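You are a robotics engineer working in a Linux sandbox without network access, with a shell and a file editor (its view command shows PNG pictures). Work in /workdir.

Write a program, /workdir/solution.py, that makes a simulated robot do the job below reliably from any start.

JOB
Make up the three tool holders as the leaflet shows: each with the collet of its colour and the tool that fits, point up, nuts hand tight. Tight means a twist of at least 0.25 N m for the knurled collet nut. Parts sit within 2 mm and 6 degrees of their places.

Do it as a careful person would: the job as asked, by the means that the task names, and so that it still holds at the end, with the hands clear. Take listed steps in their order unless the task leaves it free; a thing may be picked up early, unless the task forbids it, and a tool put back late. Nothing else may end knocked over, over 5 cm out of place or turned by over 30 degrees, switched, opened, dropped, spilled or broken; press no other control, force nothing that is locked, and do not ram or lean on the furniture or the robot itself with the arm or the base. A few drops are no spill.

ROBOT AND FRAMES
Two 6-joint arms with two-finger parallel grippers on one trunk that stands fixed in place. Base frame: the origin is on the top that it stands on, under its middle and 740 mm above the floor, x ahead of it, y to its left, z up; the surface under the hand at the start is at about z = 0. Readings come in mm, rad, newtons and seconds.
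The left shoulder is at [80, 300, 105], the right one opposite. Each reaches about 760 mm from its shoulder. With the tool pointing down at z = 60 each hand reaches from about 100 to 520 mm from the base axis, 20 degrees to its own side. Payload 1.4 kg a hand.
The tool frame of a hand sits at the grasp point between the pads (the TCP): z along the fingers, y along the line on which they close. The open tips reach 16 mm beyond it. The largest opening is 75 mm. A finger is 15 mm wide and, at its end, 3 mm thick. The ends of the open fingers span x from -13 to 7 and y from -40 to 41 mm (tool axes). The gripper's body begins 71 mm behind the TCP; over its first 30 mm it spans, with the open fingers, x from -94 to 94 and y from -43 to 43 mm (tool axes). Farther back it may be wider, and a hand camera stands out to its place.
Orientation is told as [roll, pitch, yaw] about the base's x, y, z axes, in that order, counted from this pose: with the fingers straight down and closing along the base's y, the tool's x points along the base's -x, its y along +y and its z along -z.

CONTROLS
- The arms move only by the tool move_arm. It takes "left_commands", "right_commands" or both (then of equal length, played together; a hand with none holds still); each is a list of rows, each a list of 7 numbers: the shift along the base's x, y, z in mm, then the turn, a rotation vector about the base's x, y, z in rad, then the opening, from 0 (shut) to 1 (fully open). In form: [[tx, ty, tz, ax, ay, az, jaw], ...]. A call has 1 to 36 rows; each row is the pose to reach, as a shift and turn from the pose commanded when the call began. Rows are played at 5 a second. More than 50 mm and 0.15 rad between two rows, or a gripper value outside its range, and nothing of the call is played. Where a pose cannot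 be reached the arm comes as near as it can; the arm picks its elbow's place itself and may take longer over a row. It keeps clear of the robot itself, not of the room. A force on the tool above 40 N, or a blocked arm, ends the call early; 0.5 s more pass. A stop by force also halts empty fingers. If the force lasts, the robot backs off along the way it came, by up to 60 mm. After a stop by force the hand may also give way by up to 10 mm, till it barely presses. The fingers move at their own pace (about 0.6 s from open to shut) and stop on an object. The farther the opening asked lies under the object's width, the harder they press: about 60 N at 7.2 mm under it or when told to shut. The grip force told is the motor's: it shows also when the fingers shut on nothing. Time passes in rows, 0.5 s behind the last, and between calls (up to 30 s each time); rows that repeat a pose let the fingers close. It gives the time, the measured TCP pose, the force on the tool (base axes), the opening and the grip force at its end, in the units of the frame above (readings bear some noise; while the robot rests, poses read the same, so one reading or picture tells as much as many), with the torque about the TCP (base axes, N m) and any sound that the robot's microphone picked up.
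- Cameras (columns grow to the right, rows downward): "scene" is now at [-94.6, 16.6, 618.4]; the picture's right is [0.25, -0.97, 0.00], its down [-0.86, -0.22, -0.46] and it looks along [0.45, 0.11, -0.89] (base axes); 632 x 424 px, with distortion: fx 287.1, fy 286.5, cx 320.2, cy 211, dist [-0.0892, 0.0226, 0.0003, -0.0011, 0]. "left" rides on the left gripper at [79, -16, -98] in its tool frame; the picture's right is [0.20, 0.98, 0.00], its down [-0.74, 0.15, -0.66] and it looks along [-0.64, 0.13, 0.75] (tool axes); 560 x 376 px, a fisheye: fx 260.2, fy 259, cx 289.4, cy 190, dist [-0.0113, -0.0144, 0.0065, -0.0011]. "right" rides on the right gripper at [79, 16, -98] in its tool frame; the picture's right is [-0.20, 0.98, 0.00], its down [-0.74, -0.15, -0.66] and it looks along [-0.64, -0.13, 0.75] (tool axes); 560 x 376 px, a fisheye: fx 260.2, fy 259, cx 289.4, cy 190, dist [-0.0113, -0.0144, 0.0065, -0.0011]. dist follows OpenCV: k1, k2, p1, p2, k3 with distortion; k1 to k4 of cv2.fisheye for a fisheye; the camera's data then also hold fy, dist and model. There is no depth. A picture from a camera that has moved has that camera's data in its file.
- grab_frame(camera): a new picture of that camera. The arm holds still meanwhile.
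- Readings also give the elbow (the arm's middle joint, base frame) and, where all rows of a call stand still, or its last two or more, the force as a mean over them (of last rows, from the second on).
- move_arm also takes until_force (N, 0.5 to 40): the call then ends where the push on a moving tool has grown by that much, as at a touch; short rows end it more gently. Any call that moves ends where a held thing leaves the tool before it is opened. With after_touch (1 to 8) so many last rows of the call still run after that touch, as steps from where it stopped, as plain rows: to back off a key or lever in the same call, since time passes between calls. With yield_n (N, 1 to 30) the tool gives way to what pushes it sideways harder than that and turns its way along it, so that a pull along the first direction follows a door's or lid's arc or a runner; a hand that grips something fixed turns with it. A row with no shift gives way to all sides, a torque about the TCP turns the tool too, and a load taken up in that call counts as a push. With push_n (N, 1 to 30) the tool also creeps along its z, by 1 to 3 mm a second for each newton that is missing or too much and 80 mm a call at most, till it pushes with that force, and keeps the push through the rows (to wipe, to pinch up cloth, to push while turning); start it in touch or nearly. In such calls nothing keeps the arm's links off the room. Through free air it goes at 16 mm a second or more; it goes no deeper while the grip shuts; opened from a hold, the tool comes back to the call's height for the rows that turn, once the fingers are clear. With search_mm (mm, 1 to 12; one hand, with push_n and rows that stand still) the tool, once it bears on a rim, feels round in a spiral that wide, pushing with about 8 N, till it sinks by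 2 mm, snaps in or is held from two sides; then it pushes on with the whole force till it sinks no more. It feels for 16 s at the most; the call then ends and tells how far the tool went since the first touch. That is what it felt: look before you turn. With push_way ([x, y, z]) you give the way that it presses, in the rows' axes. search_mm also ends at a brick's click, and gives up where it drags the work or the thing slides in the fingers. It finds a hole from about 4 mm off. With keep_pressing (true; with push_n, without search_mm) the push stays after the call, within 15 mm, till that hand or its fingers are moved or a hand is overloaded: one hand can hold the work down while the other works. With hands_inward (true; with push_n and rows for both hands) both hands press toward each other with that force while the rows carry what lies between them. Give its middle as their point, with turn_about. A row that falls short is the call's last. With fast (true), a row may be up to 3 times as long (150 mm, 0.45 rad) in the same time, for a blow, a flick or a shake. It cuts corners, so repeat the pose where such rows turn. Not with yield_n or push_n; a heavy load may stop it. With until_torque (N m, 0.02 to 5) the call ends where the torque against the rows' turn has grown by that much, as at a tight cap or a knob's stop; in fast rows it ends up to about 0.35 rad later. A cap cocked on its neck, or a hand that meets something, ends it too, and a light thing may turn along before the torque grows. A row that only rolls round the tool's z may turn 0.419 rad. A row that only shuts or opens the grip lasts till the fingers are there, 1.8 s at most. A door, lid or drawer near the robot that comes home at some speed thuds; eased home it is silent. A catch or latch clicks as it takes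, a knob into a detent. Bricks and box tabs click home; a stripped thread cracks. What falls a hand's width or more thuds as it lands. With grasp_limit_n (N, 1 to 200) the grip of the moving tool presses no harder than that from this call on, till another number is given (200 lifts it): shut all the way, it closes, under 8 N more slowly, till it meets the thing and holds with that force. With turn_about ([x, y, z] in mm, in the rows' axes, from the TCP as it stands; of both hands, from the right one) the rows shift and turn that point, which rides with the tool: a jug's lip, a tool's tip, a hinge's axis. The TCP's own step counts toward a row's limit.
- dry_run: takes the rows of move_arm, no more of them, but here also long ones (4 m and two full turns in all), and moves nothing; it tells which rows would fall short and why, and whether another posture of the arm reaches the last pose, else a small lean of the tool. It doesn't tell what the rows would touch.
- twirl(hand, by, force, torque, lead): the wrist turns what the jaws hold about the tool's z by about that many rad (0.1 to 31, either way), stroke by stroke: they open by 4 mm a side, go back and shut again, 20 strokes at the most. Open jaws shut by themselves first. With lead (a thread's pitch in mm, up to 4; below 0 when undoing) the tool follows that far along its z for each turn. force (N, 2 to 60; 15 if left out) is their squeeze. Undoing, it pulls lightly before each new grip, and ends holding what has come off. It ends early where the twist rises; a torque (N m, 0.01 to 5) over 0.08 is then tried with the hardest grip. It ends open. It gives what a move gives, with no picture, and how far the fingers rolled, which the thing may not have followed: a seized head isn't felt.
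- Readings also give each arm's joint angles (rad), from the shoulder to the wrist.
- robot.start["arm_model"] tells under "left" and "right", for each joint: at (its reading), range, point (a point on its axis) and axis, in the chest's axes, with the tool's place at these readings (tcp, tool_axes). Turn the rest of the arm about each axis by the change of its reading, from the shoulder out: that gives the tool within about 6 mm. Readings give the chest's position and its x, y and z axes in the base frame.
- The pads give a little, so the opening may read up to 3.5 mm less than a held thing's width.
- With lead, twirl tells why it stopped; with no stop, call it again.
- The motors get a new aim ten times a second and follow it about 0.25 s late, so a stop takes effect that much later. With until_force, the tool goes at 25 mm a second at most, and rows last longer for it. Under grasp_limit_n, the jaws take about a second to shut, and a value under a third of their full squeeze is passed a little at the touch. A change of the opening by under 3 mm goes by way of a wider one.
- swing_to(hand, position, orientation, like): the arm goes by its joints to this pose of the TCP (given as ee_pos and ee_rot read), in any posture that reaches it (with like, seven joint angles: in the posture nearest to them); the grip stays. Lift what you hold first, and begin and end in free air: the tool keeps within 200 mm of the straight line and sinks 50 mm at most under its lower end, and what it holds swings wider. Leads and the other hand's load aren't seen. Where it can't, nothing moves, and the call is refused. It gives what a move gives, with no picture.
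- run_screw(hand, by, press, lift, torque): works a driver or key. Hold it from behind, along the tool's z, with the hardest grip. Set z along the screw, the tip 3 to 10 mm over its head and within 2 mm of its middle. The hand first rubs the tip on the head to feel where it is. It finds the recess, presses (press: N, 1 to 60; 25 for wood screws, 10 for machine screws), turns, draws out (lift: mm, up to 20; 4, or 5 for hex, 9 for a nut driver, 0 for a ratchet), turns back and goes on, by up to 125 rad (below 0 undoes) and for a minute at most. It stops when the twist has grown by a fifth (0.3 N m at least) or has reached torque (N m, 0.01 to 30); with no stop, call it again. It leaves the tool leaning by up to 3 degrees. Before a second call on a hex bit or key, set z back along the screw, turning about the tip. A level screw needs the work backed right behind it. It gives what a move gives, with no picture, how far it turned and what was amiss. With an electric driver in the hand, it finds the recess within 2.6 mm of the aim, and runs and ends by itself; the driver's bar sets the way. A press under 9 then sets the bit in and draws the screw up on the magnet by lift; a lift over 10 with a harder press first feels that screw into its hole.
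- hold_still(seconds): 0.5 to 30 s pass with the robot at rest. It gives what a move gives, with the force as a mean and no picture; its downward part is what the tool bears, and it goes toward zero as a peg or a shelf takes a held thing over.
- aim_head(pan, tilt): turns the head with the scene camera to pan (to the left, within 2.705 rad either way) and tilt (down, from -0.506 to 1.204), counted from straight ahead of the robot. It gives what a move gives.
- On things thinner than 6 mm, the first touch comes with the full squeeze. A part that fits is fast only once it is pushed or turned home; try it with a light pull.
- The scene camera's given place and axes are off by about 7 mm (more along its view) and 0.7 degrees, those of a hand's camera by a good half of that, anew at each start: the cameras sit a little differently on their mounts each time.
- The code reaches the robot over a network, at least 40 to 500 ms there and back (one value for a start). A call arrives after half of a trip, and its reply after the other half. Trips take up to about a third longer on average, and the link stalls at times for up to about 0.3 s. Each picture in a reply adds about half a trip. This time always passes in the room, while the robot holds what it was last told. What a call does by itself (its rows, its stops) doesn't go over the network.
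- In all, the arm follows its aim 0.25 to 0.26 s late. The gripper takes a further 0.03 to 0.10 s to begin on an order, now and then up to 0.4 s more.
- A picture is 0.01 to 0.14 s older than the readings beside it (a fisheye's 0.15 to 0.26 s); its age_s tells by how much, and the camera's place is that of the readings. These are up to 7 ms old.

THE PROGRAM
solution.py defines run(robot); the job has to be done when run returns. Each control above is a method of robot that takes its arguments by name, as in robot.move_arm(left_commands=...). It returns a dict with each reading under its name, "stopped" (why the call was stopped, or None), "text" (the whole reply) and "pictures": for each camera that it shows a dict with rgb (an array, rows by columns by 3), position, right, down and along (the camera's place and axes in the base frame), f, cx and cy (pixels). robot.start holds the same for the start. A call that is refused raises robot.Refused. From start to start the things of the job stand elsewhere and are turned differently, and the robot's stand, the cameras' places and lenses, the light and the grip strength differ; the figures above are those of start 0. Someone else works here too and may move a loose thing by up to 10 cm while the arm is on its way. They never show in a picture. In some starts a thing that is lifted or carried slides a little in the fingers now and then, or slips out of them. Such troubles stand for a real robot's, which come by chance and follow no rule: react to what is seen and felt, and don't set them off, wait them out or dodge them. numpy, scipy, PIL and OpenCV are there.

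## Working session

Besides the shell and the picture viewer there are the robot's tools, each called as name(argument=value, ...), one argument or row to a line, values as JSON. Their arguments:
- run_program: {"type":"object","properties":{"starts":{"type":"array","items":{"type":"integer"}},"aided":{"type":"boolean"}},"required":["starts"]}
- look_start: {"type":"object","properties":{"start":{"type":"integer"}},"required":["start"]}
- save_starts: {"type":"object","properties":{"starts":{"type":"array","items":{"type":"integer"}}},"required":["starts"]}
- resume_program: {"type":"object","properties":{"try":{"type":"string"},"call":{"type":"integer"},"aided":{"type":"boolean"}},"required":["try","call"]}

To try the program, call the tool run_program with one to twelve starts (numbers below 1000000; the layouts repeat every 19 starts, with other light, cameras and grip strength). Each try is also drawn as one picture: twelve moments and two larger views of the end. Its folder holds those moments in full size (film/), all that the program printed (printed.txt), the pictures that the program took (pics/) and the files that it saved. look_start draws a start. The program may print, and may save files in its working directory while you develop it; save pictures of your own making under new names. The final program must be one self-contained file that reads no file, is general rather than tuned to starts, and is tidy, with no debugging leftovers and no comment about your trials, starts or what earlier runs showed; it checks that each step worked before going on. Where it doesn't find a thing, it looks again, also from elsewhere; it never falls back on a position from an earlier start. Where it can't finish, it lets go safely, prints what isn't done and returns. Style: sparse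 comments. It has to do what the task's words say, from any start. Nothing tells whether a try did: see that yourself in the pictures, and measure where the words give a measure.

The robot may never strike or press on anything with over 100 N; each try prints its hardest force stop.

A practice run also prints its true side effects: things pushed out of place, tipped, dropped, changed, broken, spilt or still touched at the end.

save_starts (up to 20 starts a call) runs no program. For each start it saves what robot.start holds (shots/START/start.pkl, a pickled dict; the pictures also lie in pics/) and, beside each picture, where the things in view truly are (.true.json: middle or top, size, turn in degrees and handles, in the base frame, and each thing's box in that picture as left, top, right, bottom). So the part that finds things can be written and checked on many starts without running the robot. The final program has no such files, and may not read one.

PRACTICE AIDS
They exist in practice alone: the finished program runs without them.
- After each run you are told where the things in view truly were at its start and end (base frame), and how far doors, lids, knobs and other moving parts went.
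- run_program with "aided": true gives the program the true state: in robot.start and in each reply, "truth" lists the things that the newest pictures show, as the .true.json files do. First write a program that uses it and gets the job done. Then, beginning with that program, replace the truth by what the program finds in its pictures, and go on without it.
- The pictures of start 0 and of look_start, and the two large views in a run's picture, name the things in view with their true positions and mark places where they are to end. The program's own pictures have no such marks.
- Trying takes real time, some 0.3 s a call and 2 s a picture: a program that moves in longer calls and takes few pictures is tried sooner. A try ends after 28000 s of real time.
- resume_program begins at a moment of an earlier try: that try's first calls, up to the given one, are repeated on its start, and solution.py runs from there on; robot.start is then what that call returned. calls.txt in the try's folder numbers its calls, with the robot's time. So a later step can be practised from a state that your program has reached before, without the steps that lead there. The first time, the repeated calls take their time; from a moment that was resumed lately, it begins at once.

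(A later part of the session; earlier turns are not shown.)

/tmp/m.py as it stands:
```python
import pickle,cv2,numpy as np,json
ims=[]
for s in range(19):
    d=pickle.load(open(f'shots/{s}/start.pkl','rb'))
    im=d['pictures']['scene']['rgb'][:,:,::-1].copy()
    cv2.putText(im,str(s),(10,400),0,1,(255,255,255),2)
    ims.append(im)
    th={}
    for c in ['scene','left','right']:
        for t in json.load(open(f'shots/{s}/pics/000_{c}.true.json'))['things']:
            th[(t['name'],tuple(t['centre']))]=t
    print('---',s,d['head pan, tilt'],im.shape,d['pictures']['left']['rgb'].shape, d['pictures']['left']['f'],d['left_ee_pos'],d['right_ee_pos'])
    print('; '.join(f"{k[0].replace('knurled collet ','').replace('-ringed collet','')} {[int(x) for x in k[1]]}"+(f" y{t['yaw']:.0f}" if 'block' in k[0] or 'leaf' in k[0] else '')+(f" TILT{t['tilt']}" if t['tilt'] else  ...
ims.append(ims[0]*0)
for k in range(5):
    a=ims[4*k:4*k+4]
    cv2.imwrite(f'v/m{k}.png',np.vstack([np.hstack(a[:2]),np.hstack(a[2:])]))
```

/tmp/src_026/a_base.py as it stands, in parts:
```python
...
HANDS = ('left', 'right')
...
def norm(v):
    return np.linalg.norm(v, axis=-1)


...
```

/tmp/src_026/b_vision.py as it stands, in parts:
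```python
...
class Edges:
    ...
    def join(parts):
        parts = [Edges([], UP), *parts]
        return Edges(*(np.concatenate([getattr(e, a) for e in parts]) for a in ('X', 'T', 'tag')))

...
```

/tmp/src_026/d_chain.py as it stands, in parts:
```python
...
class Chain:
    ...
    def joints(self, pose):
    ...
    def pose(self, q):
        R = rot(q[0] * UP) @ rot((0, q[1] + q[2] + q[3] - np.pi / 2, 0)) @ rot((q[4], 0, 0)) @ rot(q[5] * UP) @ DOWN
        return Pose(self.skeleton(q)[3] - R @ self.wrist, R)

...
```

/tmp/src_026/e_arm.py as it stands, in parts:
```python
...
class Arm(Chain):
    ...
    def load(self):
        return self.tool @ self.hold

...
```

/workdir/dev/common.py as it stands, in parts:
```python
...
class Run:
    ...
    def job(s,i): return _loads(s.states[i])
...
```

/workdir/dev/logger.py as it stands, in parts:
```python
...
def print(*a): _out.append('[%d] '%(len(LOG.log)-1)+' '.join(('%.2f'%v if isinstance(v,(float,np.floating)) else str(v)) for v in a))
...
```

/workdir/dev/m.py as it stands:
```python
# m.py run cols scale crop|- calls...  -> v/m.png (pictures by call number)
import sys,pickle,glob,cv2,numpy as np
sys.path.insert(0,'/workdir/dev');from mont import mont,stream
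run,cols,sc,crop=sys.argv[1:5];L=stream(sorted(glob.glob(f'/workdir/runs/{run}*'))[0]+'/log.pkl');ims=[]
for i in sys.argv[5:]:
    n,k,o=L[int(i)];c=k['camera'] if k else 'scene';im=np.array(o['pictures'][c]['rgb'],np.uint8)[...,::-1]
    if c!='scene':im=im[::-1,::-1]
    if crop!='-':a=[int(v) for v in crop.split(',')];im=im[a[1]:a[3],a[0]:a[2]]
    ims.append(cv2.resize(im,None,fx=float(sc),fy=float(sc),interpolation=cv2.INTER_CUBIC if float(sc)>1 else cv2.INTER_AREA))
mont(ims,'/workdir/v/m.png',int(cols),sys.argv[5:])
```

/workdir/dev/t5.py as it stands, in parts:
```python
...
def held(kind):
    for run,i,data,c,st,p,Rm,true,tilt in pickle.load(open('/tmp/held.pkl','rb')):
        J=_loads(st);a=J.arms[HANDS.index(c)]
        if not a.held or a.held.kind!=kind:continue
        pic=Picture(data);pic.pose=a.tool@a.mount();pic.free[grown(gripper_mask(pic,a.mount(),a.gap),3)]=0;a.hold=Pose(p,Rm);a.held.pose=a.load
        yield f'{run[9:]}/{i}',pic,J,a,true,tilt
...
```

```bash
cd /workdir && dev/p 027_start205 30 420 'look|glance|sank|ring' | cut -c1-120; dev/p 027_start218 535 554 'look|glance'
```

```text
[34] measure collet red 0.45 [-0.06 -0.91 -0.24] 
[36] regard 0.49 [0.01 0.08 0.01]  
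[38] regard 0.51 [-0.05  0.03 -0.06]  
[44] regard 0.56 [-0.02 -0.09 -0.01]  
[44] hover (0, 0, 0) [ -0.2    0.81 102.68] [-0.7  0.3 -1.3]
[53] check collet red 0.58 0.94 [-0.    0.05 -0.44] 
[54] PLAN collet yellow 0.25 left 0.50 -0.21 [381.62 211.66   0.19] None
[60] measure collet yellow 0.55 [-0.52 -0.49 -0.48] 
[67] measure collet yellow 0.56 [-0.21  0.32 -0.3 ] 
[69] regard 0.59 [0.11 0.09 0.17]  
[71] regard 0.70 [0.02 0.03 0.04]  
[78] regard 0.70 [-0.02  0.04 -0.01]  
[78] hover (0, 0, 0) [  0.59  -1.06 102.28] [ 1.3 -2.4 -1.3]
[84] regard 0.72 [0.   0.04 0.01]  
[84] hover (0, 0, 0) [  0.32   0.27 102.26] [-3.3  4.7 -3.4]
[88] touch [-2.61  3.51  2.91] 
[95] regard 0.43 [-0.14 -0.06 -0.31]  
[97] regard 0.34 [ 0.17 -0.03  0.37]  
[97] hover (0.4, 0, 0) [  0.51  -0.8  102.61] [ 3.1 -4.6  0.7]
[100] touch [ 0.98 -1.32 -0.74] 
[105] regard 0.66 [ 1.98  0.15 -1.34] SLID 
[108] regard 0.70 [-0.07  0.06 -0.09]  
[108] hover (-0.4, 0, 0) [ -0.7    0.08 102.23] [-2.3  3.7 -2.7]
[117] check collet yellow 0.74 0.93 [0.05 0.03 0.01] 
[118] PLAN collet blue 0.71 left 0.72 -0.42 [467.29 272.79  -0.58] None
[120] TROUBLE collet blue it stands elsewhere
[121] PLAN collet blue 0.66 left 0.72 -0.21 [505.02 207.38   0.09] None
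[127] measure collet blue 0.58 [-2.01  0.85 -0.52] 
[135] measure collet blue 0.54 [-0.06 -1.48  0.07] 
[137] regard 0.57 [ 0.01 -0.16  0.02]  
[139] regard 0.67 [ 0.01 -0.02  0.01]  
[143] regard 0.68 [ 0.01 -0.    0.01]  
[149] regard 0.66 [0.   0.08 0.  ]  
[149] hover (0, 0, 0) [  0.62  -0.16 100.69] [-0.9  1.7 -2.2]
[158] check collet blue 0.71 0.90 [ 0.04  0.01 -0.35] 
[159] PLAN tool red 0.50 right 0.50 0.42 [ 201.73 -374.95    3.83] None
[166] measure tool red 0.74 [-0.13  0.26 -0.  ] 
[169] measure tool red 0.93 [ 0.08 -0.42 -0.  ] 
[171] regard 0.73 [ 0.03 -0.13  0.04]  
[173] regard 0.83 [ 0.05 -0.02  0.06]  
[177] regard 0.83 [ 0.01 -0.06  0.02]  
[177] hover (0, 0, 0) [ -0.59  -0.17 138.84] [-1.2 -1.  -1.4]
[189] check tool red 0.75 0.45 [-0.04  0.03 -0.43] 
[190] PLAN tool yellow 1.26 left 0.80 -1.88 [ 153.85 -273.68    3.93] None
[198] measure tool yellow 0.76 [0.11 0.03 0.  ] 
[202] measure tool yellow 0.93 [ 0.27 -0.03  0.  ] 
[204] regard 0.91 [0.07 0.21 0.16]  
[206] regard 0.93 [0.06 0.06 0.12]  
[213] regard 0.93 [0.02 0.   0.04]  
[213] hover (0, 0, 0) [  0.52   0.11 139.26] [-3.1  4.  -3.4]
[218] touch [-3.48  4.78  3.27] 
[229] regard 0.85 [ 0.01 -0.04  0.01]  
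[239] regard 0.88 [-0.01  0.1   0.  ]  
[249] regard 0.88 [-0.    0.1   0.01]  
[249] hover (0, 0, 0) [ -0.56   0.94 113.27] [-5.1  6.8  4.6]
[250] touch [ 0.03 -0.   -2.53] SLID
[261] regard 0.91 [-0.05  0.32 -0.06]  
[264] regard 0.92 [-0.03  0.05 -0.04]  
[264] hover (0.4, 0, 0) [  0.73  -0.15 113.11] [-0.2  1.1 -2.1]
[268] regard 0.92 [-0.03  0.   -0.06]  
[273] regard 0.92 [-0.02  0.01 -0.03]  
[273] hover (-0.4, 0, 0) [ -0.06   0.38 113.58] [-1.4  2.6 -1.9]
[275] touch [-2.52  3.43  1.82] 
[280] regard 0.87 [-0.01  0.03 -0.01]  
[280] hover (1.2, 0, 0) [  0.53  -1.26 113.12] [-0.1  0.9 -2.5]
[288] regard 0.87 [-0.   -0.02 -0.01]  
[288] hover (-1.2, 0, 0) [ -0.78   0.74 114.17] [-2.4  1.1 -0.6]
[293] regard 0.87 [-0.    0.02 -0.  ]  
[293] hover (0, 0.8, 0) [  0.68   0.26 113.84] [-1.4  0.6 -0.4]
[304] regard 0.90 [ 0. -0. -0.]  
[304] hover (0, -0.8, 0) [ -0.03  -0.65 114.58] [ 1.7 -2.4  0.4]
[313] regard 0.88 [-0.    0.01 -0.  ]  
[315] regard 0.88 [ 0.01 -0.01  0.01]  
[315] hover (2.4, 0, 0) [  1.39  -2.07 113.46] [-2.5  1.9 -1.6]
[321] regard 0.88 [ 0.01 -0.02  0.01]  
[321] hover (-2.4, 0, 0) [ -0.87   2.61 113.34] [-1.   1.6 -0.6]
[326] regard 0.89 [0.   0.03 0.01]  
[326] hover (3.8, 0, 0) [  1.74  -3.44 113.13] [-2.5  1.8 -1.4]
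[336] regard 0.89 [-0.02  0.04 -0.03]  
[336] hover (-3.8, 0, 0) [ -1.73   3.5  113.66] [-1.1  1.6 -2.2]
[342] check tool yellow 0.80 0.58 [ 0.02  0.02 -0.  ] 
[343] PLAN tool blue 0.66 right 0.35 -1.05 [ 177.97 -324.28    3.61] None
[349] measure tool blue 0.61 [-0.01  0.11  0.  ] 
[352] measure tool blue 0.56 [ 0.03  0.1  -0.  ] 
[354] regard 0.74 [ 0.01 -0.05  0.01]  
[356] regard 0.59 [-0.03  0.01 -0.02]  
[366] regard 0.58 [-0.04 -0.08 -0.03]  
[368] regard 0.59 [-0.03 -0.04 -0.02]  
[368] hover (0, 0, 0) [  0.18   0.06 138.85] [-2.5  0.  -4.9]
[376] regard 0.68 [-0.13  0.04 -0.1 ]  
[376] hover (0, 0, 0) [ -0.59  -0.39 113.62] [-2.4 -0.8 -2.6]
[377] touch [ 1.08  0.31 -1.31] 
[382] regard 0.56 [-0.02  0.03 -0.01]  
[382] hover (0.4, 0, 0) [  0.13   0.43 114.04] [-0.7 -0.5 -2. ]
[383] touch [ 0.15  0.04 -0.19] 
[392] regard 0.55 [-0.03  0.   -0.02]  
[396] regard 0.55 [-0.03 -0.02 -0.02]  
[396] hover (-0.4, 0, 0) [  0.28  -0.26 113.02] [-0.3  0.9 -0.9]
[404] check tool blue 0.28 0.37 [-0.02  0.03  0.  ] 
[405] PLAN nut 1.24 left 0.65 -1.68 [406.08 -86.75   0.2 ] None
[419] measure nut 0.66 [ 0.24 -0.02 -0.03] 
[537]   stroke 24.33 0.08 [0.6 2.3 2.1] [ 1.18  0.03 88.96]
[538]   stroke 24.62 0.04 [-0.3  1.8 -0.4] [ 0.9  -0.01 89.23]
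[539]   stroke 24.92 0.06 [1.4 0.2 2.1] [ 1.58  0.26 89.19]
[540]   stroke 25.17 0.06 [2.2 0.9 1.3] [ 1.33 -0.13 88.87]
[545]   > stopped in row 5 (right hand): the torque grew by the amount asked; the commanded pose is now the measured one
[545]   twist -0.06 1.72 1.75 [-1.1  0.2  1.3]
[546]   twist 0.26 1.69 1.75 [-1.5 -0.8 -0.2]
[547]   twist 0.36 1.66 1.74 [-2.  -2.2  0.4]
[548]   twist 0.43 1.63 1.72 [-1.9 -1.5 -0.4]
[549]   twist 0.69 1.60 1.71 [-0.6 -1.4  0.1]
[549]   stroke 25.28 0.69 [-0.6 -1.4  0.1] [ 1.16 -0.04 88.8 ]
[549] TIGHT 25.28 0.69
[553] check nut 0.63 0.70 [ 0.16  0.12 -0.65] 
[554] wall 1514.79 rss 199 cpu 84.23 {'aim_head': (1, 3), 'move_arm': (457, 1199), 'grab_frame': (96, 189)}
```

View /workdir/runs/027_start206/film.png

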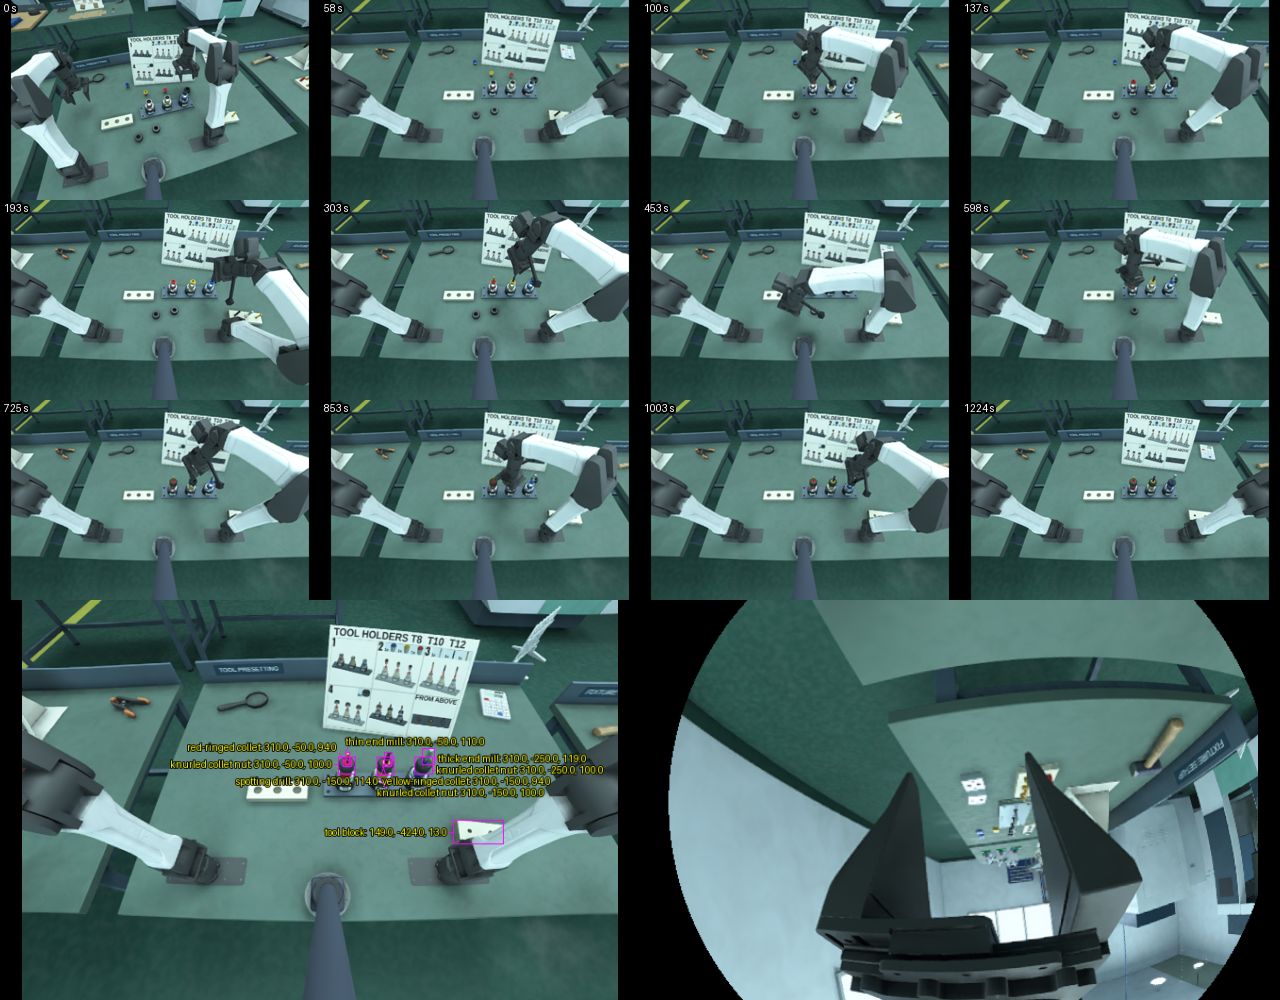

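```bash
cd /workdir && dev/p 027_start205 70 117 'ring' | cut -c1-120; dev/p 027_start205 204 342 'ring|regard' | cut -c1-120
```

```text
[71] look 0.72 701 [ 0.  -0.5  0. ] [0.1 0.  0.1]
[71] regard 0.70 [0.02 0.03 0.04]  
[78] look 0.71 741 [-0.2 -0.7  0.1] [0.1 0.  0. ]
[78] regard 0.70 [-0.02  0.04 -0.01]  
[78] hover (0, 0, 0) [  0.59  -1.06 102.28] [ 1.3 -2.4 -1.3]
[79]   sank [  2.81  -2.05 103.53] [ 2.8 -4.7  0.8]
[80]   sank [  1.46  -2.16 101.55] [ 0.6 -0.2  0.9]
[81]   sank [  3.23  -4.49 100.73] [ 0.1 -0.7  1.2]
[84] look 0.69 725 [-0.1 -0.2 -0.2] [ 0.1 -0.   0.1]
[84] regard 0.72 [0.   0.04 0.01]  
[84] hover (0, 0, 0) [  0.32   0.27 102.26] [-3.3  4.7 -3.4]
[85]   sank [  3.21  -2.22 103.01] [-2.1  1.6 -1. ]
[86]   sank [  2.88  -3.45 101.32] [ 2.6 -4.   0.5]
[87]   sank [ 0.71 -0.78 96.68] [-0.5  0.7 -0.9]
[88]   sank [ 1.89 -2.8  96.79] [ 1.7 -0.6 -1.3]
[88] touch [-2.61  3.51  2.91] 
[95] look 0.65 690 [-0.7 -0.4 -0.1] [ 0.1  0.  -0.1]
[95] regard 0.43 [-0.14 -0.06 -0.31]  
[97] look 0.66 697 [-0.5 -0.1 -0.2] [ 0.1  0.1 -0.1]
[97] regard 0.34 [ 0.17 -0.03  0.37]  
[97] hover (0.4, 0, 0) [  0.51  -0.8  102.61] [ 3.1 -4.6  0.7]
[98]   sank [  0.43   0.15 101.23] [ 0.5 -2.1 -0.2]
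[99]   sank [ -0.15  -0.63 100.63] [ 0.7 -0.9 -0.6]
[100]   sank [ -0.03  -0.79 100.44] [0.2 1.2 2.7]
[100] touch [ 0.98 -1.32 -0.74] 
[105] look 0.66 715 [0.3 0.1 0. ] [ 0.  -0.   0.1]
[105] regard 0.66 [ 1.98  0.15 -1.34] SLID 
[108] look 0.69 726 [0.1 0.  0.4] [ 0.  -0.1  0.1]
[108] regard 0.70 [-0.07  0.06 -0.09]  
[108] hover (-0.4, 0, 0) [ -0.7    0.08 102.23] [-2.3  3.7 -2.7]
[109]   sank [  2.03  -1.85 101.75] [ 0.7 -2.6 -0.7]
[110]   sank [ 2.33 -0.48 99.19] [ 2.7 -4.   0.8]
[111]   sank [ 1.05 -0.87 93.83] [ 0.4 -0.7  0.1]
[112]   sank [ 0.5   0.11 91.12] [-0.9  1.7 -1.1]
[113]   sank [ 1.57 -0.19 86.58] [ 2.6 -5.6  1.4]
[117] look 0.71 607 [-1.  -0.8 -0.2] [ 0.   0.1 -0.2]
[117] check collet yellow 0.74 0.93 [0.05 0.03 0.01] 
[204] look 0.76 27 [0. 0. 0.] [0. 0. 0.]
[206] look 0.71 280 [-0.7  0.   0.5] [-0.1  0.1 -0.2]
[213] look 0.71 240 [-0.3 -0.1  0.6] [-0.2  0.  -0.1]
[213] hover (0, 0, 0) [  0.52   0.11 139.26] [-3.1  4.  -3.4]
[214]   sank [ -0.02   0.04 133.03] [ 1.4 -3.9  0.8]
[215]   sank [ -0.61  -0.89 126.54] [ 0.3 -1.6  1. ]
[216]   sank [  0.38   0.02 118.17] [ 1.5 -1.7  0.6]
[217]   sank [  0.59  -0.29 109.87] [ 2.3 -3.6  2. ]
[218]   sank [ -0.04   0.39 107.43] [ 0.3 -1.6  0.9]
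[218] touch [-3.48  4.78  3.27] 
[229] look 0.66 328 [-0.9  0.2  0.4] [-0.1  0.2 -0.2]
[239] look 0.66 330 [-0.9  0.1  0.1] [-0.1  0.2 -0.2]
[249] look 0.67 323 [-0.8  0.4  0.2] [-0.1  0.1 -0.2]
[249] hover (0, 0, 0) [ -0.56   0.94 113.27] [-5.1  6.8  4.6]
[250]   sank [  1.4   -1.09 113.23] [-4.6  3.2  9. ]
[250] touch [ 0.03 -0.   -2.53] SLID
[261] look 0.67 329 [-0.   0.1  0.1] [-0.  -0.  -0.1]
[264] look 0.67 300 [ 0.4  0.3 -0.1] [-0.   0.1  0.2]
[264] hover (0.4, 0, 0) [  0.73  -0.15 113.11] [-0.2  1.1 -2.1]
[265]   sank [  2.87  -3.12 110.82] [ 0.4 -0.7  3.1]
[268] look 0.66 294 [-0.1  0.1  0.1] [-0.1  0.   0. ]
[273] look 0.67 301 [0.1 0.  0.1] [-0.1  0.   0.1]
[273] hover (-0.4, 0, 0) [ -0.06   0.38 113.58] [-1.4  2.6 -1.9]
[274]   sank [  0.32  -0.85 109.4 ] [-0.4  0.3  2.9]
[275]   sank [  0.5   -1.23 108.88] [-1.2  3.6  8.4]
[275] touch [-2.52  3.43  1.82] 
[280] look 0.64 270 [ 0.  -0.1 -0. ] [-0.   0.   0.1]
[280] hover (1.2, 0, 0) [  0.53  -1.26 113.12] [-0.1  0.9 -2.5]
[281]   sank [  2.27  -4.75 112.72] [0.3 0.5 1.5]
[288] look 0.64 269 [-0.3 -0.2 -0.1] [-0.1  0.1  0.1]
[288] hover (-1.2, 0, 0) [ -0.78   0.74 114.17] [-2.4  1.1 -0.6]
[289]   sank [  1.95  -4.21 112.56] [ 0.1 -0.1  1.7]
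[293] look 0.64 267 [-0.   0.3  0.1] [-0.   0.1 -0.1]
[293] hover (0, 0.8, 0) [  0.68   0.26 113.84] [-1.4  0.6 -0.4]
[294]   sank [  3.35  -4.85 112.62] [-0.5  0.3  1.3]
[304] look 0.65 263 [0.8 0.6 0. ] [ 0.  -0.   0.2]
[304] hover (0, -0.8, 0) [ -0.03  -0.65 114.58] [ 1.7 -2.4  0.4]
[305]   sank [  3.31  -4.68 112.58] [ 1.1 -1.1  2.6]
[313] look 0.64 272 [-0.2 -0.1  0.2] [-0.1  0.1  0. ]
[315] look 0.65 265 [-0.1 -0.1  0.2] [-0.   0.  -0.1]
[315] hover (2.4, 0, 0) [  1.39  -2.07 113.46] [-2.5  1.9 -1.6]
[316]   sank [  2.84  -4.94 113.  ] [ 0.9 -0.9  1.3]
[321] look 0.67 294 [ 0.1  0.1 -0.1] [-0.   0.   0.1]
[321] hover (-2.4, 0, 0) [ -0.87   2.61 113.34] [-1.   1.6 -0.6]
[322]   sank [  2.29  -4.63 112.48] [ 0.9 -1.2  1.7]
[326] look 0.65 265 [-0.2 -0.   0.2] [-0.1  0.  -0. ]
[326] hover (3.8, 0, 0) [  1.74  -3.44 113.13] [-2.5  1.8 -1.4]
[327]   sank [  2.51  -4.05 112.15] [ 0.4 -1.4  1.8]
[336] look 0.66 291 [-0.3 -0.1  0. ] [-0.1  0.1  0. ]
[336] hover (-3.8, 0, 0) [ -1.73   3.5  113.66] [-1.1  1.6 -2.2]
[337]   sank [ -0.94   0.8  106.52] [-0.4 -0.5 -0.1]
[338]   sank [ -0.57   0.24 103.35] [-0.8  0.4  4.7]
[342] look 0.65 174 [-0.2  0.  -0. ] [ 0.  0. -0.]
[342] check tool yellow 0.80 0.58 [ 0.02  0.02 -0.  ] 
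```

```bash
cd /workdir && cat dev/mont.py | tail -22; sed -n 30,60p dev/common.py; cat > dev/t_lead.py <<'EOF'
exec(open('/workdir/dev/common.py').read())
np.set_printoptions(precision=1)
R=Run(sys.argv[1])
for i in range(int(sys.argv[2]),int(sys.argv[3])):
    n,k,o=R.L[i]
    if n!='move_arm':print(i,n);continue
    h=0 if 'left_commands' in k else 1
    a,b=R.job(i-1).arms[h],R.job(i).arms[h]
    m0,m1=a.joints(a.reading),b.joints(b.reading);c=b.joints(b.aim)
    f=lambda v:' '.join('%5.1f'%(1e3*x) for x in v[:4])
    print(i,'dc',f(c-a.joints(a.aim)),'| dq',f(m1-m0),'| c-q',f(c-m1),'| lead',f(b.lead[0]),' /',f(b.lead[1]))
print(b.q)
EOF
python3 dev/t_lead.py 027_start205 72 89; python3 dev/t_lead.py 027_start205 207 219
```

```text
    # mont.py run out cols scale crop ids...
    run,out,cols,sc,crop=sys.argv[1:6]
    d=glob.glob(f'runs/{run}*')[0]
    fs=[f for i in sys.argv[6:] for f in sorted(glob.glob(f'{d}/pics/{int(i):03d}_*.png'))]
    ims=[]
    for f in fs:
        im=cv2.imread(f)
        if crop!='-':
            a=[int(v) for v in crop.split(',')];im=im[a[1]:a[3],a[0]:a[2]]
        if 'scene' not in f: im=im[::-1,::-1]
        ims.append(cv2.resize(im,None,fx=float(sc),fy=float(sc),interpolation=cv2.INTER_CUBIC))
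    mont(ims,'v/'+out+'.png',int(cols),[os.path.basename(f)[:-4] for f in fs])

def stream(path):
    import pickle
    o=[]
    with open(path,'rb') as f:
        try:
            while 1:o.append(pickle.load(f))
        except (EOFError,pickle.UnpicklingError):pass
    if 'extra' in path:return o[0] if len(o)==1 else ([],dict(o))
    return o[0] if len(o)==1 else o
            a=J.arms[HANDS.index(c)];pic.pose=a.tool@a.mount();pic.free[grown(gripper_mask(pic,a.mount(),a.gap),3)]=0
            J.scene.hide_arms(pic,[b for b in J.arms if b is not a]);return pic,J,a
        J.scene.hide_arms(pic,J.arms);return pic,J,None
    def truth(s,i,name,near=0):
        c=[t for t in s.L[i][2].get('truth',()) if name in t['name']]
        return min(c,key=lambda t:norm(np.array(t['centre'])-near)) if c else None
import io as _io,pickle as _pk
_s=open('dev/logger.py').read();exec(_s[_s.index('def _named'):_s.index('class _Log')])
LOG=None
if 0:
    class Job:pass
def drop_pics(d):
    for i,c,data,state in d['P']:
        pic=Picture(data);J=_loads(state)
        if c!='scene':
            a=J.arms[HANDS.index(c)];a.track(pic.given@a.given_mount.inv());pic.pose=a.tool@a.mount();pic.free[grown(gripper_mask(pic,a.mount(),a.gap),3)]=0
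            J.scene.hide_arms(pic,[b for b in J.arms if b is not a])
        else:J.scene.hide_arms(pic,J.arms);J.scene.register(pic,J.HEAD_DOUBT)
        yield i,pic,J,J.scene.fixture(np.array(d['T']['centre'])-d['F'])
TRIED=[]
def upgrade(J):
    for p in J.scene.parts:
        n=Part(p.kind,p.colour)
        for k in ('tint','waist','tilts','eyes','traces','sure'):setattr(p,k,getattr(n,k))
    return J
def why(room,q):
    X,r=room.arm.body(q,room.gap);r0=r;r=r+np.clip(.7*(r-6),0,np.where(r<20,9,5))
    o=[(room.arm.leeway(q,room.gap),'leeway',0),((norm(X[:,None]-room.other[0])-r[:,None]-room.other[1]).min()-20,'other',0),((X[:,2]-r).min()*4,'floor',0)]
    for t in room.things:
        d=t.shape.distance(t.pose,X)-r;o.append((d.min(),t.name,r0[d.argmin()]))
    return ' '.join('%s(%d):%.0f'%(n,k,d) for d,n,k in sorted(o)[:3])+' slack %.2f'%room.arm.slack(q)
72 dc  -0.0   5.0  -9.6   2.9 | dq   0.6  10.3 -19.5  11.6 | c-q  -1.5   3.9 -10.2  -1.2 | lead  -5.0  -9.0 -10.2  -7.0  /   5.0   3.9   6.0  -1.2
73 dc   0.0 -27.4  89.0 -71.5 | dq  -1.3  -2.9  65.8 -51.1 | c-q  -0.2 -20.7  12.9 -21.6 | lead  -5.0 -20.7 -10.2 -21.6  /   5.0   3.9  12.9  -1.2
74 dc  -0.0 -11.7   6.9 -14.6 | dq   2.6 -13.1  19.8 -21.3 | c-q  -2.8 -19.3  -0.0 -15.0 | lead  -5.0 -19.3 -10.2 -15.0  /   5.0   3.9  -0.0  -1.2
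75 dc   0.0  24.6 -23.1  20.4 | dq  -0.4   0.7  -9.5  10.4 | c-q  -2.4   4.6 -13.7  -5.0 | lead  -5.0 -19.3 -13.7 -15.0  /   5.0   4.6  -0.0  -5.0
76 dc  -0.0   0.7  -3.5 -13.8 | dq  -1.5   3.7  -9.6  -3.3 | c-q  -0.9   1.5  -7.5 -15.5 | lead  -5.0 -19.3  -7.5 -15.5  /   5.0   1.5  -0.0  -5.0
77 dc  -0.0 -23.9  13.7   0.0 | dq   1.9  -8.6  17.3 -14.7 | c-q  -2.8 -13.8 -11.2  -0.8 | lead  -5.0 -13.8  -7.5 -15.5  /   5.0   1.5 -11.2  -5.0
78 grab_frame
79 dc   8.8  -0.0   6.1 -15.3 | dq   3.8  -5.5   9.4 -15.9 | c-q   2.2  -8.3 -14.5  -0.2 | lead  -5.0 -13.8  -7.5 -15.5  /   5.0   1.5 -11.2  -5.0
80 dc  -9.6  15.8  14.0  -2.2 | dq  -5.3   1.0   5.0  -2.1 | c-q  -2.0   6.5  -5.5  -0.3 | lead  -5.0 -13.8  -7.5 -15.5  /   5.0   1.5 -11.2  -5.0
81 dc   9.2  -1.2  13.7 -23.0 | dq   3.6   1.8   3.5 -14.4 | c-q   3.6   3.5   4.7  -8.9 | lead  -5.0 -13.8  -7.5 -15.5  /   5.0   1.5 -11.2  -5.0
82 dc  -0.0  -0.3 -27.7  17.9 | dq   1.4   1.2  -4.6   8.5 | c-q   2.2   2.0 -18.3   0.4 | lead  -5.0 -13.8  -7.5 -15.5  /   5.0   1.5 -11.2  -5.0
83 dc  -9.6   4.5 -10.8  30.6 | dq  -3.6   2.7 -16.7  31.0 | c-q  -3.8   3.8 -12.5   0.1 | lead  -5.3 -13.8 -12.5 -15.5  /   5.0   3.8 -11.2   0.1
84 grab_frame
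85 dc   9.9   2.4   7.1 -20.9 | dq   3.7   2.0  -0.8 -13.2 | c-q   2.3   4.2  -4.5  -7.6 | lead  -5.3 -13.8 -12.5 -15.5  /   5.0   3.8 -11.2   0.1
86 dc -10.0 -18.7  14.1 -12.7 | dq  -3.5  -4.1  14.9 -16.6 | c-q  -4.1 -10.4  -5.4  -3.7 | lead  -5.3 -13.8 -12.5 -15.5  /   5.0   3.8 -11.2   0.1
87 dc  -0.2  16.1  13.8   0.0 | dq  -0.8   3.3   7.9   5.8 | c-q  -3.6   2.3   0.5  -9.6 | lead  -5.3 -13.8 -12.5 -15.5  /   5.0   3.8 -11.2   0.1
88 dc   0.0 -18.6  13.5 -25.0 | dq  -0.1  -2.8   7.3 -15.5 | c-q  -3.4 -13.5   6.7 -19.1 | lead  -5.3 -13.8 -12.5 -15.5  /   5.0   3.8 -11.2   0.1
[-1.   0.5  1.  -0.3 -0.  -0. ]
207 dc   6.7  10.1 -14.9  -9.0 | dq   8.6   9.9 -15.9 -17.0 | c-q   0.2   3.2 -11.3  -7.9 | lead  -5.0  -9.0 -11.3  -7.9  /   1.7   3.2   6.0   7.0
208 dc -10.0 -18.0  22.0  -0.9 | dq  -4.5  -4.0  15.1  -4.2 | c-q  -5.3 -10.8  -4.5  -4.6 | lead  -6.8 -10.8 -11.3  -4.6  /   1.7   3.2  -4.5   7.0
209 dc  -1.8  -1.8 -17.3  14.9 | dq  -1.1  -0.3  -3.6  10.8 | c-q  -6.0 -12.4 -18.3  -0.4 | lead  -7.5 -12.4 -18.3  -4.6  /   1.7   3.2  -4.5  -0.4
210 dc  -0.7  -1.6  -6.9 -11.6 | dq  -1.1  -4.8 -14.3  -3.8 | c-q  -5.6  -9.1 -10.9  -8.3 | lead  -7.1  -9.1 -10.9  -8.3  /   1.7   3.2  -4.5  -0.4
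211 dc   0.0  -0.0  37.6 -24.5 | dq  -0.4  -1.3  32.8 -29.6 | c-q  -5.3  -7.8  -6.1  -3.2 | lead  -7.1  -9.1 -10.9  -3.2  /   1.7   3.2  -6.1  -0.4
212 dc   9.2  12.6  -6.4   7.8 | dq   2.6   0.7   0.0   4.3 | c-q   1.3   4.0 -12.6   0.4 | lead  -7.1  -9.1 -12.6  -3.2  /   2.4   4.0  -6.1   0.4
213 grab_frame
214 dc  -0.0 -16.4  40.4 -32.5 | dq   2.1  -4.5  30.4 -25.8 | c-q  -0.8  -7.9  -2.6  -6.3 | lead  -7.1  -9.1 -12.6  -3.2  /   2.4   4.0  -6.1   0.4
215 dc  -9.3  -2.7  33.3 -30.5 | dq  -5.9  -1.1  27.4 -26.8 | c-q  -4.1  -9.5   3.3 -10.0 | lead  -7.1  -9.1 -12.6  -3.2  /   2.4   4.0  -6.1   0.4
216 dc   9.5  -1.8  32.0 -30.2 | dq   4.7   0.2  31.1 -27.9 | c-q   0.8 -11.5   4.2 -12.3 | lead  -7.1  -9.1 -12.6  -3.2  /   2.4   4.0  -6.1   0.4
217 dc   0.0  -0.9  30.9 -30.0 | dq  -0.4   0.3  32.6 -32.9 | c-q   1.1 -12.7   2.5  -9.4 | lead  -7.1  -9.1 -12.6  -3.2  /   2.4   4.0  -6.1   0.4
218 dc  -0.0  -0.0  29.7 -29.7 | dq   1.1 -11.6  28.9 -25.1 | c-q   0.0  -1.0   3.3 -14.0 | lead  -7.1  -9.1 -12.6  -3.2  /   2.4   4.0  -6.1   0.4
[-1.   0.2  1.3 -0.7 -0.1 -0. ]
```

```bash
cd /workdir && cat > dev/t_stall.py <<'EOF'
import glob,re,sys,numpy as np
num=lambda s:[float(x) for x in re.findall(r'-?\d+\.?\d*',s)]
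for f in sorted(glob.glob('runs/02[0-9]*/log.txt')+glob.glob('runs/018*/log.txt')):
    kind=None;steps=[];out=[]
    L=open(f).read().split('\n')
    def flush(nxt):
        if len(steps)>=2 and nxt=='hover' and kind==sys.argv[1]:
            a,b=steps[-2:];out.append('z%.1f d%.1f r%.1f F%.1f'%(b[2],a[2]-b[2],np.hypot(*b[:2]),b[5]))
    for l in L:
        if 'PLAN' in l:
            if out:print(f[5:17],kind,' | '.join(out[:6]))
            kind=l.split()[2];steps=[];out=[]
        elif 'hover' in l:flush('hover');steps=[num(l.split(')')[1])]
        elif 'sank' in l:steps.append(num(l.split('sank')[1]))
    if out:print(f[5:17],kind,' | '.join(out[:6]))
EOF
python3 dev/t_stall.py tool;python3 dev/t_stall.py collet;python3 dev/t_stall.py nut
```

```text
020_start36/ tool z111.2 d0.7 r2.2 F5.9
020_start37/ tool z109.7 d0.7 r0.7 F5.5
020_start47/ tool z111.5 d1.3 r0.7 F7.1 | z110.1 d0.5 r0.7 F11.9
020_start8/l tool z110.9 d2.8 r1.9 F5.8
022_start0/l tool z127.6 d-0.1 r14.2 F10.2 | z86.8 d0.6 r15.3 F5.5 | z86.4 d1.1 r12.7 F3.7 | z78.1 d6.0 r12.3 F5.3 | z80.1 d7.9 r11.1 F3.2 | z75.9 d10.9 r10.3 F2.8
022_start1/l tool z110.8 d2.2 r3.7 F2.7
022_start12/ tool z110.7 d2.6 r3.4 F3.3
022_start3/l tool z110.1 d1.3 r0.1 F5.2
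022_start6/l tool z110.2 d0.6 r1.3 F10.2
022_start63/ tool z109.8 d2.3 r1.1 F6.2
022_start7/l tool z110.3 d0.1 r1.1 F8.0
024_start101 tool z109.8 d1.9 r1.3 F6.1
024_start108 tool z111.0 d0.3 r2.1 F8.9
024_start108 tool z110.1 d0.4 r1.5 F6.4
024_start110 tool z124.8 d2.5 r1.8 F0.5
024_start110 tool z111.3 d0.2 r2.5 F7.0 | z110.6 d0.0 r3.6 F7.3 | z111.1 d2.8 r3.2 F4.4
024_start112 tool z110.5 d2.3 r3.4 F4.5
024_start115 tool z111.7 d0.9 r3.8 F3.0
024_start117 tool z111.1 d0.4 r1.8 F3.9
025_start130 tool z109.6 d0.0 r2.5 F4.3 | z110.8 d2.0 r1.8 F2.7 | z110.7 d0.0 r2.5 F3.4 | z110.3 d0.3 r2.7 F3.9 | z111.0 d2.0 r1.6 F2.3 | z111.1 d1.0 r1.2 F2.4
025_start133 tool z109.2 d2.6 r1.6 F2.8 | z111.5 d2.6 r4.5 F2.4 | z111.0 d2.2 r5.0 F0.2 | z111.0 d2.3 r0.6 F2.6
025_start134 tool z110.9 d3.4 r2.7 F1.9 | z110.1 d0.6 r1.5 F9.1 | z111.1 d3.0 r0.3 F3.2 | z110.2 d0.4 r1.3 F10.0 | z111.2 d3.4 r1.0 F4.5 | z110.1 d0.4 r0.3 F10.6
025_start135 tool z110.9 d2.1 r2.0 F2.4 | z111.0 d2.2 r0.4 F1.4 | z110.9 d2.7 r1.9 F2.1
025_start136 tool z110.5 d2.1 r1.1 F5.0
026_start140 tool z105.3 d0.1 r2.1 F3.9
026_start149 tool z108.9 d1.2 r2.6 F3.8
027_start202 tool z112.5 d0.1 r4.4 F11.5
027_start205 tool z107.4 d2.4 r0.4 F0.9 | z113.2 d0.0 r1.8 F9.0 | z110.8 d2.3 r4.2 F3.1 | z108.9 d0.5 r1.3 F8.4 | z112.7 d0.4 r5.3 F1.5 | z112.6 d1.6 r4.6 F1.7
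027_start205 tool z112.3 d0.1 r5.1 F6.3 | z112.0 d1.6 r3.7 F4.6 | z110.9 d3.2 r2.9 F4.3
027_start206 tool z111.6 d0.1 r2.0 F7.6 | z110.4 d0.1 r1.0 F11.6 | z110.9 d2.5 r1.1 F3.6 | z110.1 d0.3 r0.3 F13.7
027_start212 tool z109.8 d0.5 r1.2 F7.9
018_start17/ collet z91.0 d1.1 r0.8 F1.4 | z91.8 d2.6 r0.2 F1.1 | z91.4 d2.5 r0.6 F2.6 | z92.1 d0.5 r1.0 F2.2 | z92.0 d0.7 r1.1 F3.9 | z91.2 d3.1 r1.3 F1.7
020_start63/ collet z90.3 d6.5 r10.3 F5.7 | z89.5 d4.9 r10.1 F3.7 | z89.7 d4.1 r9.2 F4.1 | z91.0 d2.8 r8.3 F1.9 | z89.0 d4.3 r8.4 F3.0
020_start8/l collet z100.7 d0.9 r3.9 F1.0
022_start4/l collet z105.5 d-4.1 r0.5 F-1.3 | z98.0 d0.4 r2.9 F1.8
025_start135 collet z84.9 d6.2 r10.9 F4.1
026_start140 collet z98.9 d0.6 r0.6 F4.5 | z100.5 d-0.1 r5.9 F1.8 | z100.0 d0.3 r3.2 F2.8
027_start205 collet z100.7 d0.8 r5.5 F1.2 | z96.8 d-0.1 r3.4 F-1.3 | z100.4 d0.2 r0.8 F2.7
020_start30/ nut z100.3 d0.6 r1.8 F5.3
020_start35/ nut z100.5 d0.0 r2.0 F8.3
020_start53/ nut z97.6 d1.4 r1.5 F5.0
020_start8/l nut z99.1 d1.5 r2.6 F5.6
022_start0/l nut z99.7 d-0.2 r0.7 F3.9
022_start1/l nut z98.0 d0.7 r0.6 F3.6 | z100.0 d-0.8 r3.6 F0.7 | z99.6 d0.1 r3.2 F2.8
022_start12/ nut z99.0 d0.9 r3.4 F3.3 | z98.8 d2.4 r3.4 F2.8 | z98.8 d2.7 r3.1 F2.4
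022_start15/ nut z99.8 d0.3 r1.3 F5.3
022_start3/l nut z99.7 d0.7 r1.6 F6.4
024_start101 nut z99.5 d0.9 r2.0 F3.3 | z99.5 d-0.6 r1.9 F1.4 | z98.4 d0.2 r0.6 F4.9
024_start108 nut z98.8 d2.7 r3.4 F5.0
024_start108 nut z98.6 d0.9 r2.6 F5.5
024_start110 nut z100.2 d0.2 r3.1 F6.5 | z99.4 d1.1 r2.9 F6.7 | z100.1 d0.1 r2.1 F5.4 | z100.0 d0.2 r3.3 F5.2 | z99.9 d0.2 r1.8 F6.3
024_start123 nut z100.4 d0.2 r2.7 F6.4 | z100.1 d0.2 r2.4 F7.6
026_start140 nut z100.4 d0.0 r2.5 F8.4
```

```bash
cd /workdir && cat > dev/t_fric.py <<'EOF'
exec(open('/workdir/dev/common.py').read())
D=[]
for d in sorted(glob.glob('runs/024_*')+glob.glob('runs/027_*')):
    R=Run(d[5:]);rows=[];prev=None
    for i in range(2,len(R.L)-1):
        n,k,o=R.L[i]
        if n!='move_arm' or i not in R.states or 'left_ee_pos' not in o:continue
        h=0 if 'left_commands' in k else 1
        a=(prev[1] if prev and prev[0]==i-1 else R.job(i-1)).arms[h];J=R.job(i);prev=i,J;b=J.arms[h]
        rows.append(dict(i=i,h=h,c0=a.joints(a.aim),c=b.joints(b.aim),m0=a.joints(a.reading),m=b.joints(b.reading),q0=a.q,q=b.q,lead0=a.lead,lead=b.lead,n=len(k[HANDS[h]+'_commands']),held=b.held and b.held.kind,F=b.force,stopped=o['stopped'],gap=b.gap,J=np.array([(b.pose(b.q+e)((0,0,40))-b.pose(b.q)((0,0,40)))/1e-3 for e in 1e-3*np.eye(6)]).T))
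    D.append((d[5:],rows));del R
pickle.dump(D,open('/tmp/fric.pkl','wb'))
EOF
time python3 dev/t_fric.py
```

```text
real	0m15.817s
user	0m13.183s
sys	0m1.860s
```

```bash
cd /workdir && cat > dev/t_fric2.py <<'EOF'
import pickle,numpy as np
np.set_printoptions(suppress=True,linewidth=170,precision=1)
D=pickle.load(open('/tmp/fric.pkl','rb'))
FR=np.array([(-5, -9, -16, -7, -4, -4), (5, 9, 6, 7, 4, 4)])/1000
def ev(rate,keep,show=False,flips=True):
    err=[[] for j in range(6)];val=[[[] for j in range(6)] for w in (0,1)]
    for name,rows in D:
        L=[FR.copy(),FR.copy()];own=[[] for j in range(6)]
        for r in rows:
            h=r['h'];dq=r['m']-r['m0'];dc=r['c']-r['c0'];big=np.linalg.norm(r['J']@dq)>60
            if big:L[h]=FR+keep*(L[h]-FR);continue
            if r['stopped'] or (not r['held'] and r['gap']<45 and r['gap']>38) or r['n']>12:continue
            for j in range(6):
                w=int(dq[j]>0);v=(r['c']-r['q'])[j]
                if abs(dq[j])>.003 and dc[j]*dq[j]>0:
                    if r['held'] and abs(r['F'][2])<5:err[j].append(v-L[h][w,j]);val[w][j].append(v);own[j].append(err[j][-1])
                    L[h][w,j]+=rate*(v-L[h][w,j])
        if show:print(name,1e3*np.array([np.sqrt(np.mean(np.square(e))) for e in own[:4]]))
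    if show:
        for w in (0,1):print([(round(1e3*np.mean(v),1),round(1e3*np.std(v),1),len(v)) for v in val[w]])
    return 1e3*np.array([np.sqrt(np.mean(np.square(e))) for e in err])
ev(.5,0,True)
for rate in (0,.15,.3,.5,.7,1):
    print(rate,*[ev(rate,keep) for keep in (0,.6,1)])
EOF
python3 dev/t_fric2.py | sed 's/np.float64//g'
```

```text
024_start101 [3.  7.5 5.5 5.7]
024_start103 [2.8 4.7 5.7 6.3]
024_start108 [3.5 5.3 6.3 6.4]
024_start110 [1.6 5.2 6.6 6.9]
024_start111 [3.4 4.  4.6 4.5]
024_start112 [2.1 5.  5.7 5.4]
024_start115 [3.  5.8 5.3 5.8]
024_start116 [3.2 4.1 4.6 4.5]
024_start117 [2.  7.  6.3 5.8]
024_start118 [1.5 3.9 5.9 4.9]
024_start120 [3.9 7.2 6.6 5.4]
024_start123 [3.6 5.1 5.7 5. ]
027_start202 [2.6 6.7 5.5 5.4]
027_start205 [1.9 6.3 6.2 9. ]
027_start206 [1.9 5.2 5.6 5.4]
027_start208 [2.6 4.8 5.6 5.3]
027_start209 [2.2 4.5 7.2 5. ]
027_start210 [2.1 4.5 5.7 5. ]
027_start212 [1.6 5.3 5.6 4.8]
027_start215 [3.2 5.8 5.4 5.3]
027_start217 [2.4 7.8 7.  7.8]
027_start218 [3.4 3.9 6.2 5.2]
[((-4.4), (2.9), 672), ((-11.9), (6.7), 1008), ((-11.8), (5.9), 746), ((-9.4), (7.5), 1386), ((-2.8), (4.6), 389), ((-3.6), (4.3), 358)]
[((3.6), (3.0), 639), ((4.1), (4.7), 509), ((4.6), (6.2), 1301), ((1.9), (6.3), 692), ((4.0), (3.4), 453), ((4.3), (4.4), 387)]
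0 [3.1 7.2 6.7 7.9 4.1 4.4] [3.1 7.2 6.7 7.9 4.1 4.4] [3.1 7.2 6.7 7.9 4.1 4.4]
0.15 [2.9 6.3 6.1 6.6 3.7 4.1] [2.8 5.9 5.8 6.3 3.6 3.9] [2.8 5.6 5.7 6.2 3.7 3.8]
0.3 [2.8 5.9 5.9 6.2 3.5 4. ] [2.7 5.5 5.6 5.9 3.4 3.7] [2.8 5.4 5.6 5.9 3.7 3.9]
0.5 [2.7 5.7 5.9 6.  3.4 3.9] [2.7 5.3 5.7 5.8 3.3 3.7] [3.  5.4 5.8 5.8 3.7 4. ]
0.7 [2.7 5.7 6.1 6.  3.4 3.9] [2.7 5.4 6.  5.8 3.4 3.8] [3.1 5.6 6.1 6.  3.9 4.3]
1 [2.8 5.9 6.6 6.3 3.5 4. ] [2.9 5.7 6.5 6.2 3.6 4.1] [3.4 6.1 6.9 6.5 4.4 4.8]
```

```bash
cd /workdir && python3 dev/t_lead.py 027_start205 314 339; python3 dev/m.py 027_start205 3 2.2 190,110,380,260 213 229 264 293 336 342
```

```text
314 dc   2.2   0.7  -3.3   0.0 | dq   2.8   1.1  -3.1   3.0 | c-q   1.6   3.4 -12.1   0.3 | lead  -6.5 -11.7 -12.1  -5.4  /   3.1   3.4  -0.3   3.3
315 grab_frame
316 dc -10.2   3.9  41.7 -41.0 | dq  -3.9   1.5  20.9 -50.4 | c-q  -4.7   5.8   8.6   9.7 | lead  -6.5 -11.7 -12.1  -5.4  /   3.1   3.4  -0.3   3.3
317 dc   0.0 -18.6 -27.6   1.5 | dq  -1.3  -0.7  -6.0   9.7 | c-q  -3.4 -12.1 -12.9   1.5 | lead  -6.5 -11.7 -12.1  -5.4  /   3.1   3.4  -0.3   3.3
318 dc  10.3 -19.1  17.9  39.5 | dq   7.0 -21.5   6.7  30.8 | c-q  -0.1  -9.7  -1.7  10.2 | lead  -6.5  -9.7 -12.1  -5.4  /   1.4   3.4  -1.7  10.2
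319 dc  -9.6  15.2 -11.8   6.9 | dq  -5.4   1.2  -0.9  13.7 | c-q  -4.3   4.3 -12.7   3.4 | lead  -5.8  -9.7 -12.7  -5.4  /   1.4   4.3  -1.7   3.4
320 dc   7.9   0.9  -0.6 -15.6 | dq   3.5   1.5  -2.7  -2.7 | c-q   0.1   3.8 -10.6  -9.5 | lead  -5.8  -9.7 -10.6  -9.5  /   1.6   3.8  -1.7   3.4
321 grab_frame
322 dc  -8.1   4.1  39.9 -38.0 | dq  -4.1   2.3  21.1 -49.4 | c-q  -3.9   5.6   8.2   1.9 | lead  -5.8  -9.7 -10.6  -9.5  /   1.6   3.8  -1.7   3.4
323 dc   0.0 -16.6 -27.4  11.5 | dq  -0.5  -2.1  -6.4  15.4 | c-q  -3.4  -8.9 -12.9  -2.0 | lead  -5.8  -9.7 -10.6  -9.5  /   1.6   3.8  -1.7   3.4
324 dc   0.0  35.1 -37.4  38.7 | dq  -1.2  19.0 -37.9  32.8 | c-q  -2.3   7.1 -12.4   3.9 | lead  -5.8  -9.7 -12.4  -9.5  /   1.6   7.1  -1.7   3.9
325 dc   6.4   3.3  -1.8  -0.0 | dq   3.3   5.3  -2.1   1.7 | c-q   0.8   5.1 -12.0   2.2 | lead  -5.8  -9.7 -12.0  -9.5  /   2.3   5.1  -1.7   3.9
326 grab_frame
327 dc   0.9   3.2  40.9 -47.7 | dq  -2.0   4.8  13.5 -37.3 | c-q   3.7   3.6  15.4  -8.2 | lead  -5.8  -9.7 -12.0  -9.5  /   2.3   5.1  -1.7   3.9
328 dc   0.0 -14.7 -37.2  23.4 | dq   3.7  -1.8 -12.2  21.2 | c-q  -0.0  -9.3  -9.6  -6.0 | lead  -5.8  -9.7 -12.0  -9.5  /   2.3   5.1  -1.7   3.9
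329 dc   1.5 -33.0  39.2  21.1 | dq   0.1 -28.4  25.4   7.0 | c-q   1.4 -13.9   4.2   8.1 | lead  -5.8 -13.9 -12.0  -9.5  /   2.9   5.1   4.2   8.1
330 dc   0.6  -4.2   5.9   4.2 | dq   1.1  -6.0  11.0   3.1 | c-q   0.8 -12.1  -0.8   9.2 | lead  -5.8 -12.1 -12.0  -9.5  /   2.3   5.1  -0.8   9.2
331 dc  -8.7  19.0 -16.2   1.1 | dq  -5.8   0.9  -0.4   3.2 | c-q  -2.1   6.0 -16.7   7.1 | lead  -3.6 -12.1 -16.7  -9.5  /   2.3   6.0  -0.8   7.1
332 dc   8.2   0.8  -4.7 -18.7 | dq   5.3   6.3 -14.5   1.3 | c-q   0.8   0.5  -6.9 -12.9 | lead  -3.6 -12.1  -6.9 -12.9  /   2.3   0.5  -0.8   7.1
333 dc   0.0 -18.1  15.9  -3.5 | dq  -0.5  -2.5   4.6  -9.2 | c-q   1.3 -15.1   4.4  -7.2 | lead  -3.6 -15.1  -6.9  -7.2  /   2.3   0.5   4.4   7.1
334 dc   0.0  -3.0   5.2  20.0 | dq  -0.3  -4.5   8.3   8.2 | c-q   1.6 -13.6   1.3   4.5 | lead  -3.6 -13.6  -6.9  -7.2  /   2.3   0.5   1.3   4.5
335 dc   0.0  15.6 -11.3 -14.3 | dq  -0.5   0.9  -0.9  -5.0 | c-q   2.0   1.1  -9.1  -4.7 | lead  -3.6 -13.6  -9.1  -4.7  /   2.3   1.1   1.3   4.5
336 grab_frame
337 dc   0.0   5.2  37.5 -31.7 | dq   0.4   4.9  17.6 -15.4 | c-q   1.7   1.4  10.8 -21.1 | lead  -3.6 -13.6  -9.1  -4.7  /   2.3   1.1   1.3   4.5
338 dc  -0.0   5.8  28.7 -34.6 | dq   0.1  -0.8  18.7 -25.0 | c-q   1.6   8.1  20.8 -30.7 | lead  -3.6 -13.6  -9.1  -4.7  /   2.3   1.1   1.3   4.5
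[-1.   0.1  1.6 -1.1 -0.  -0. ]
```

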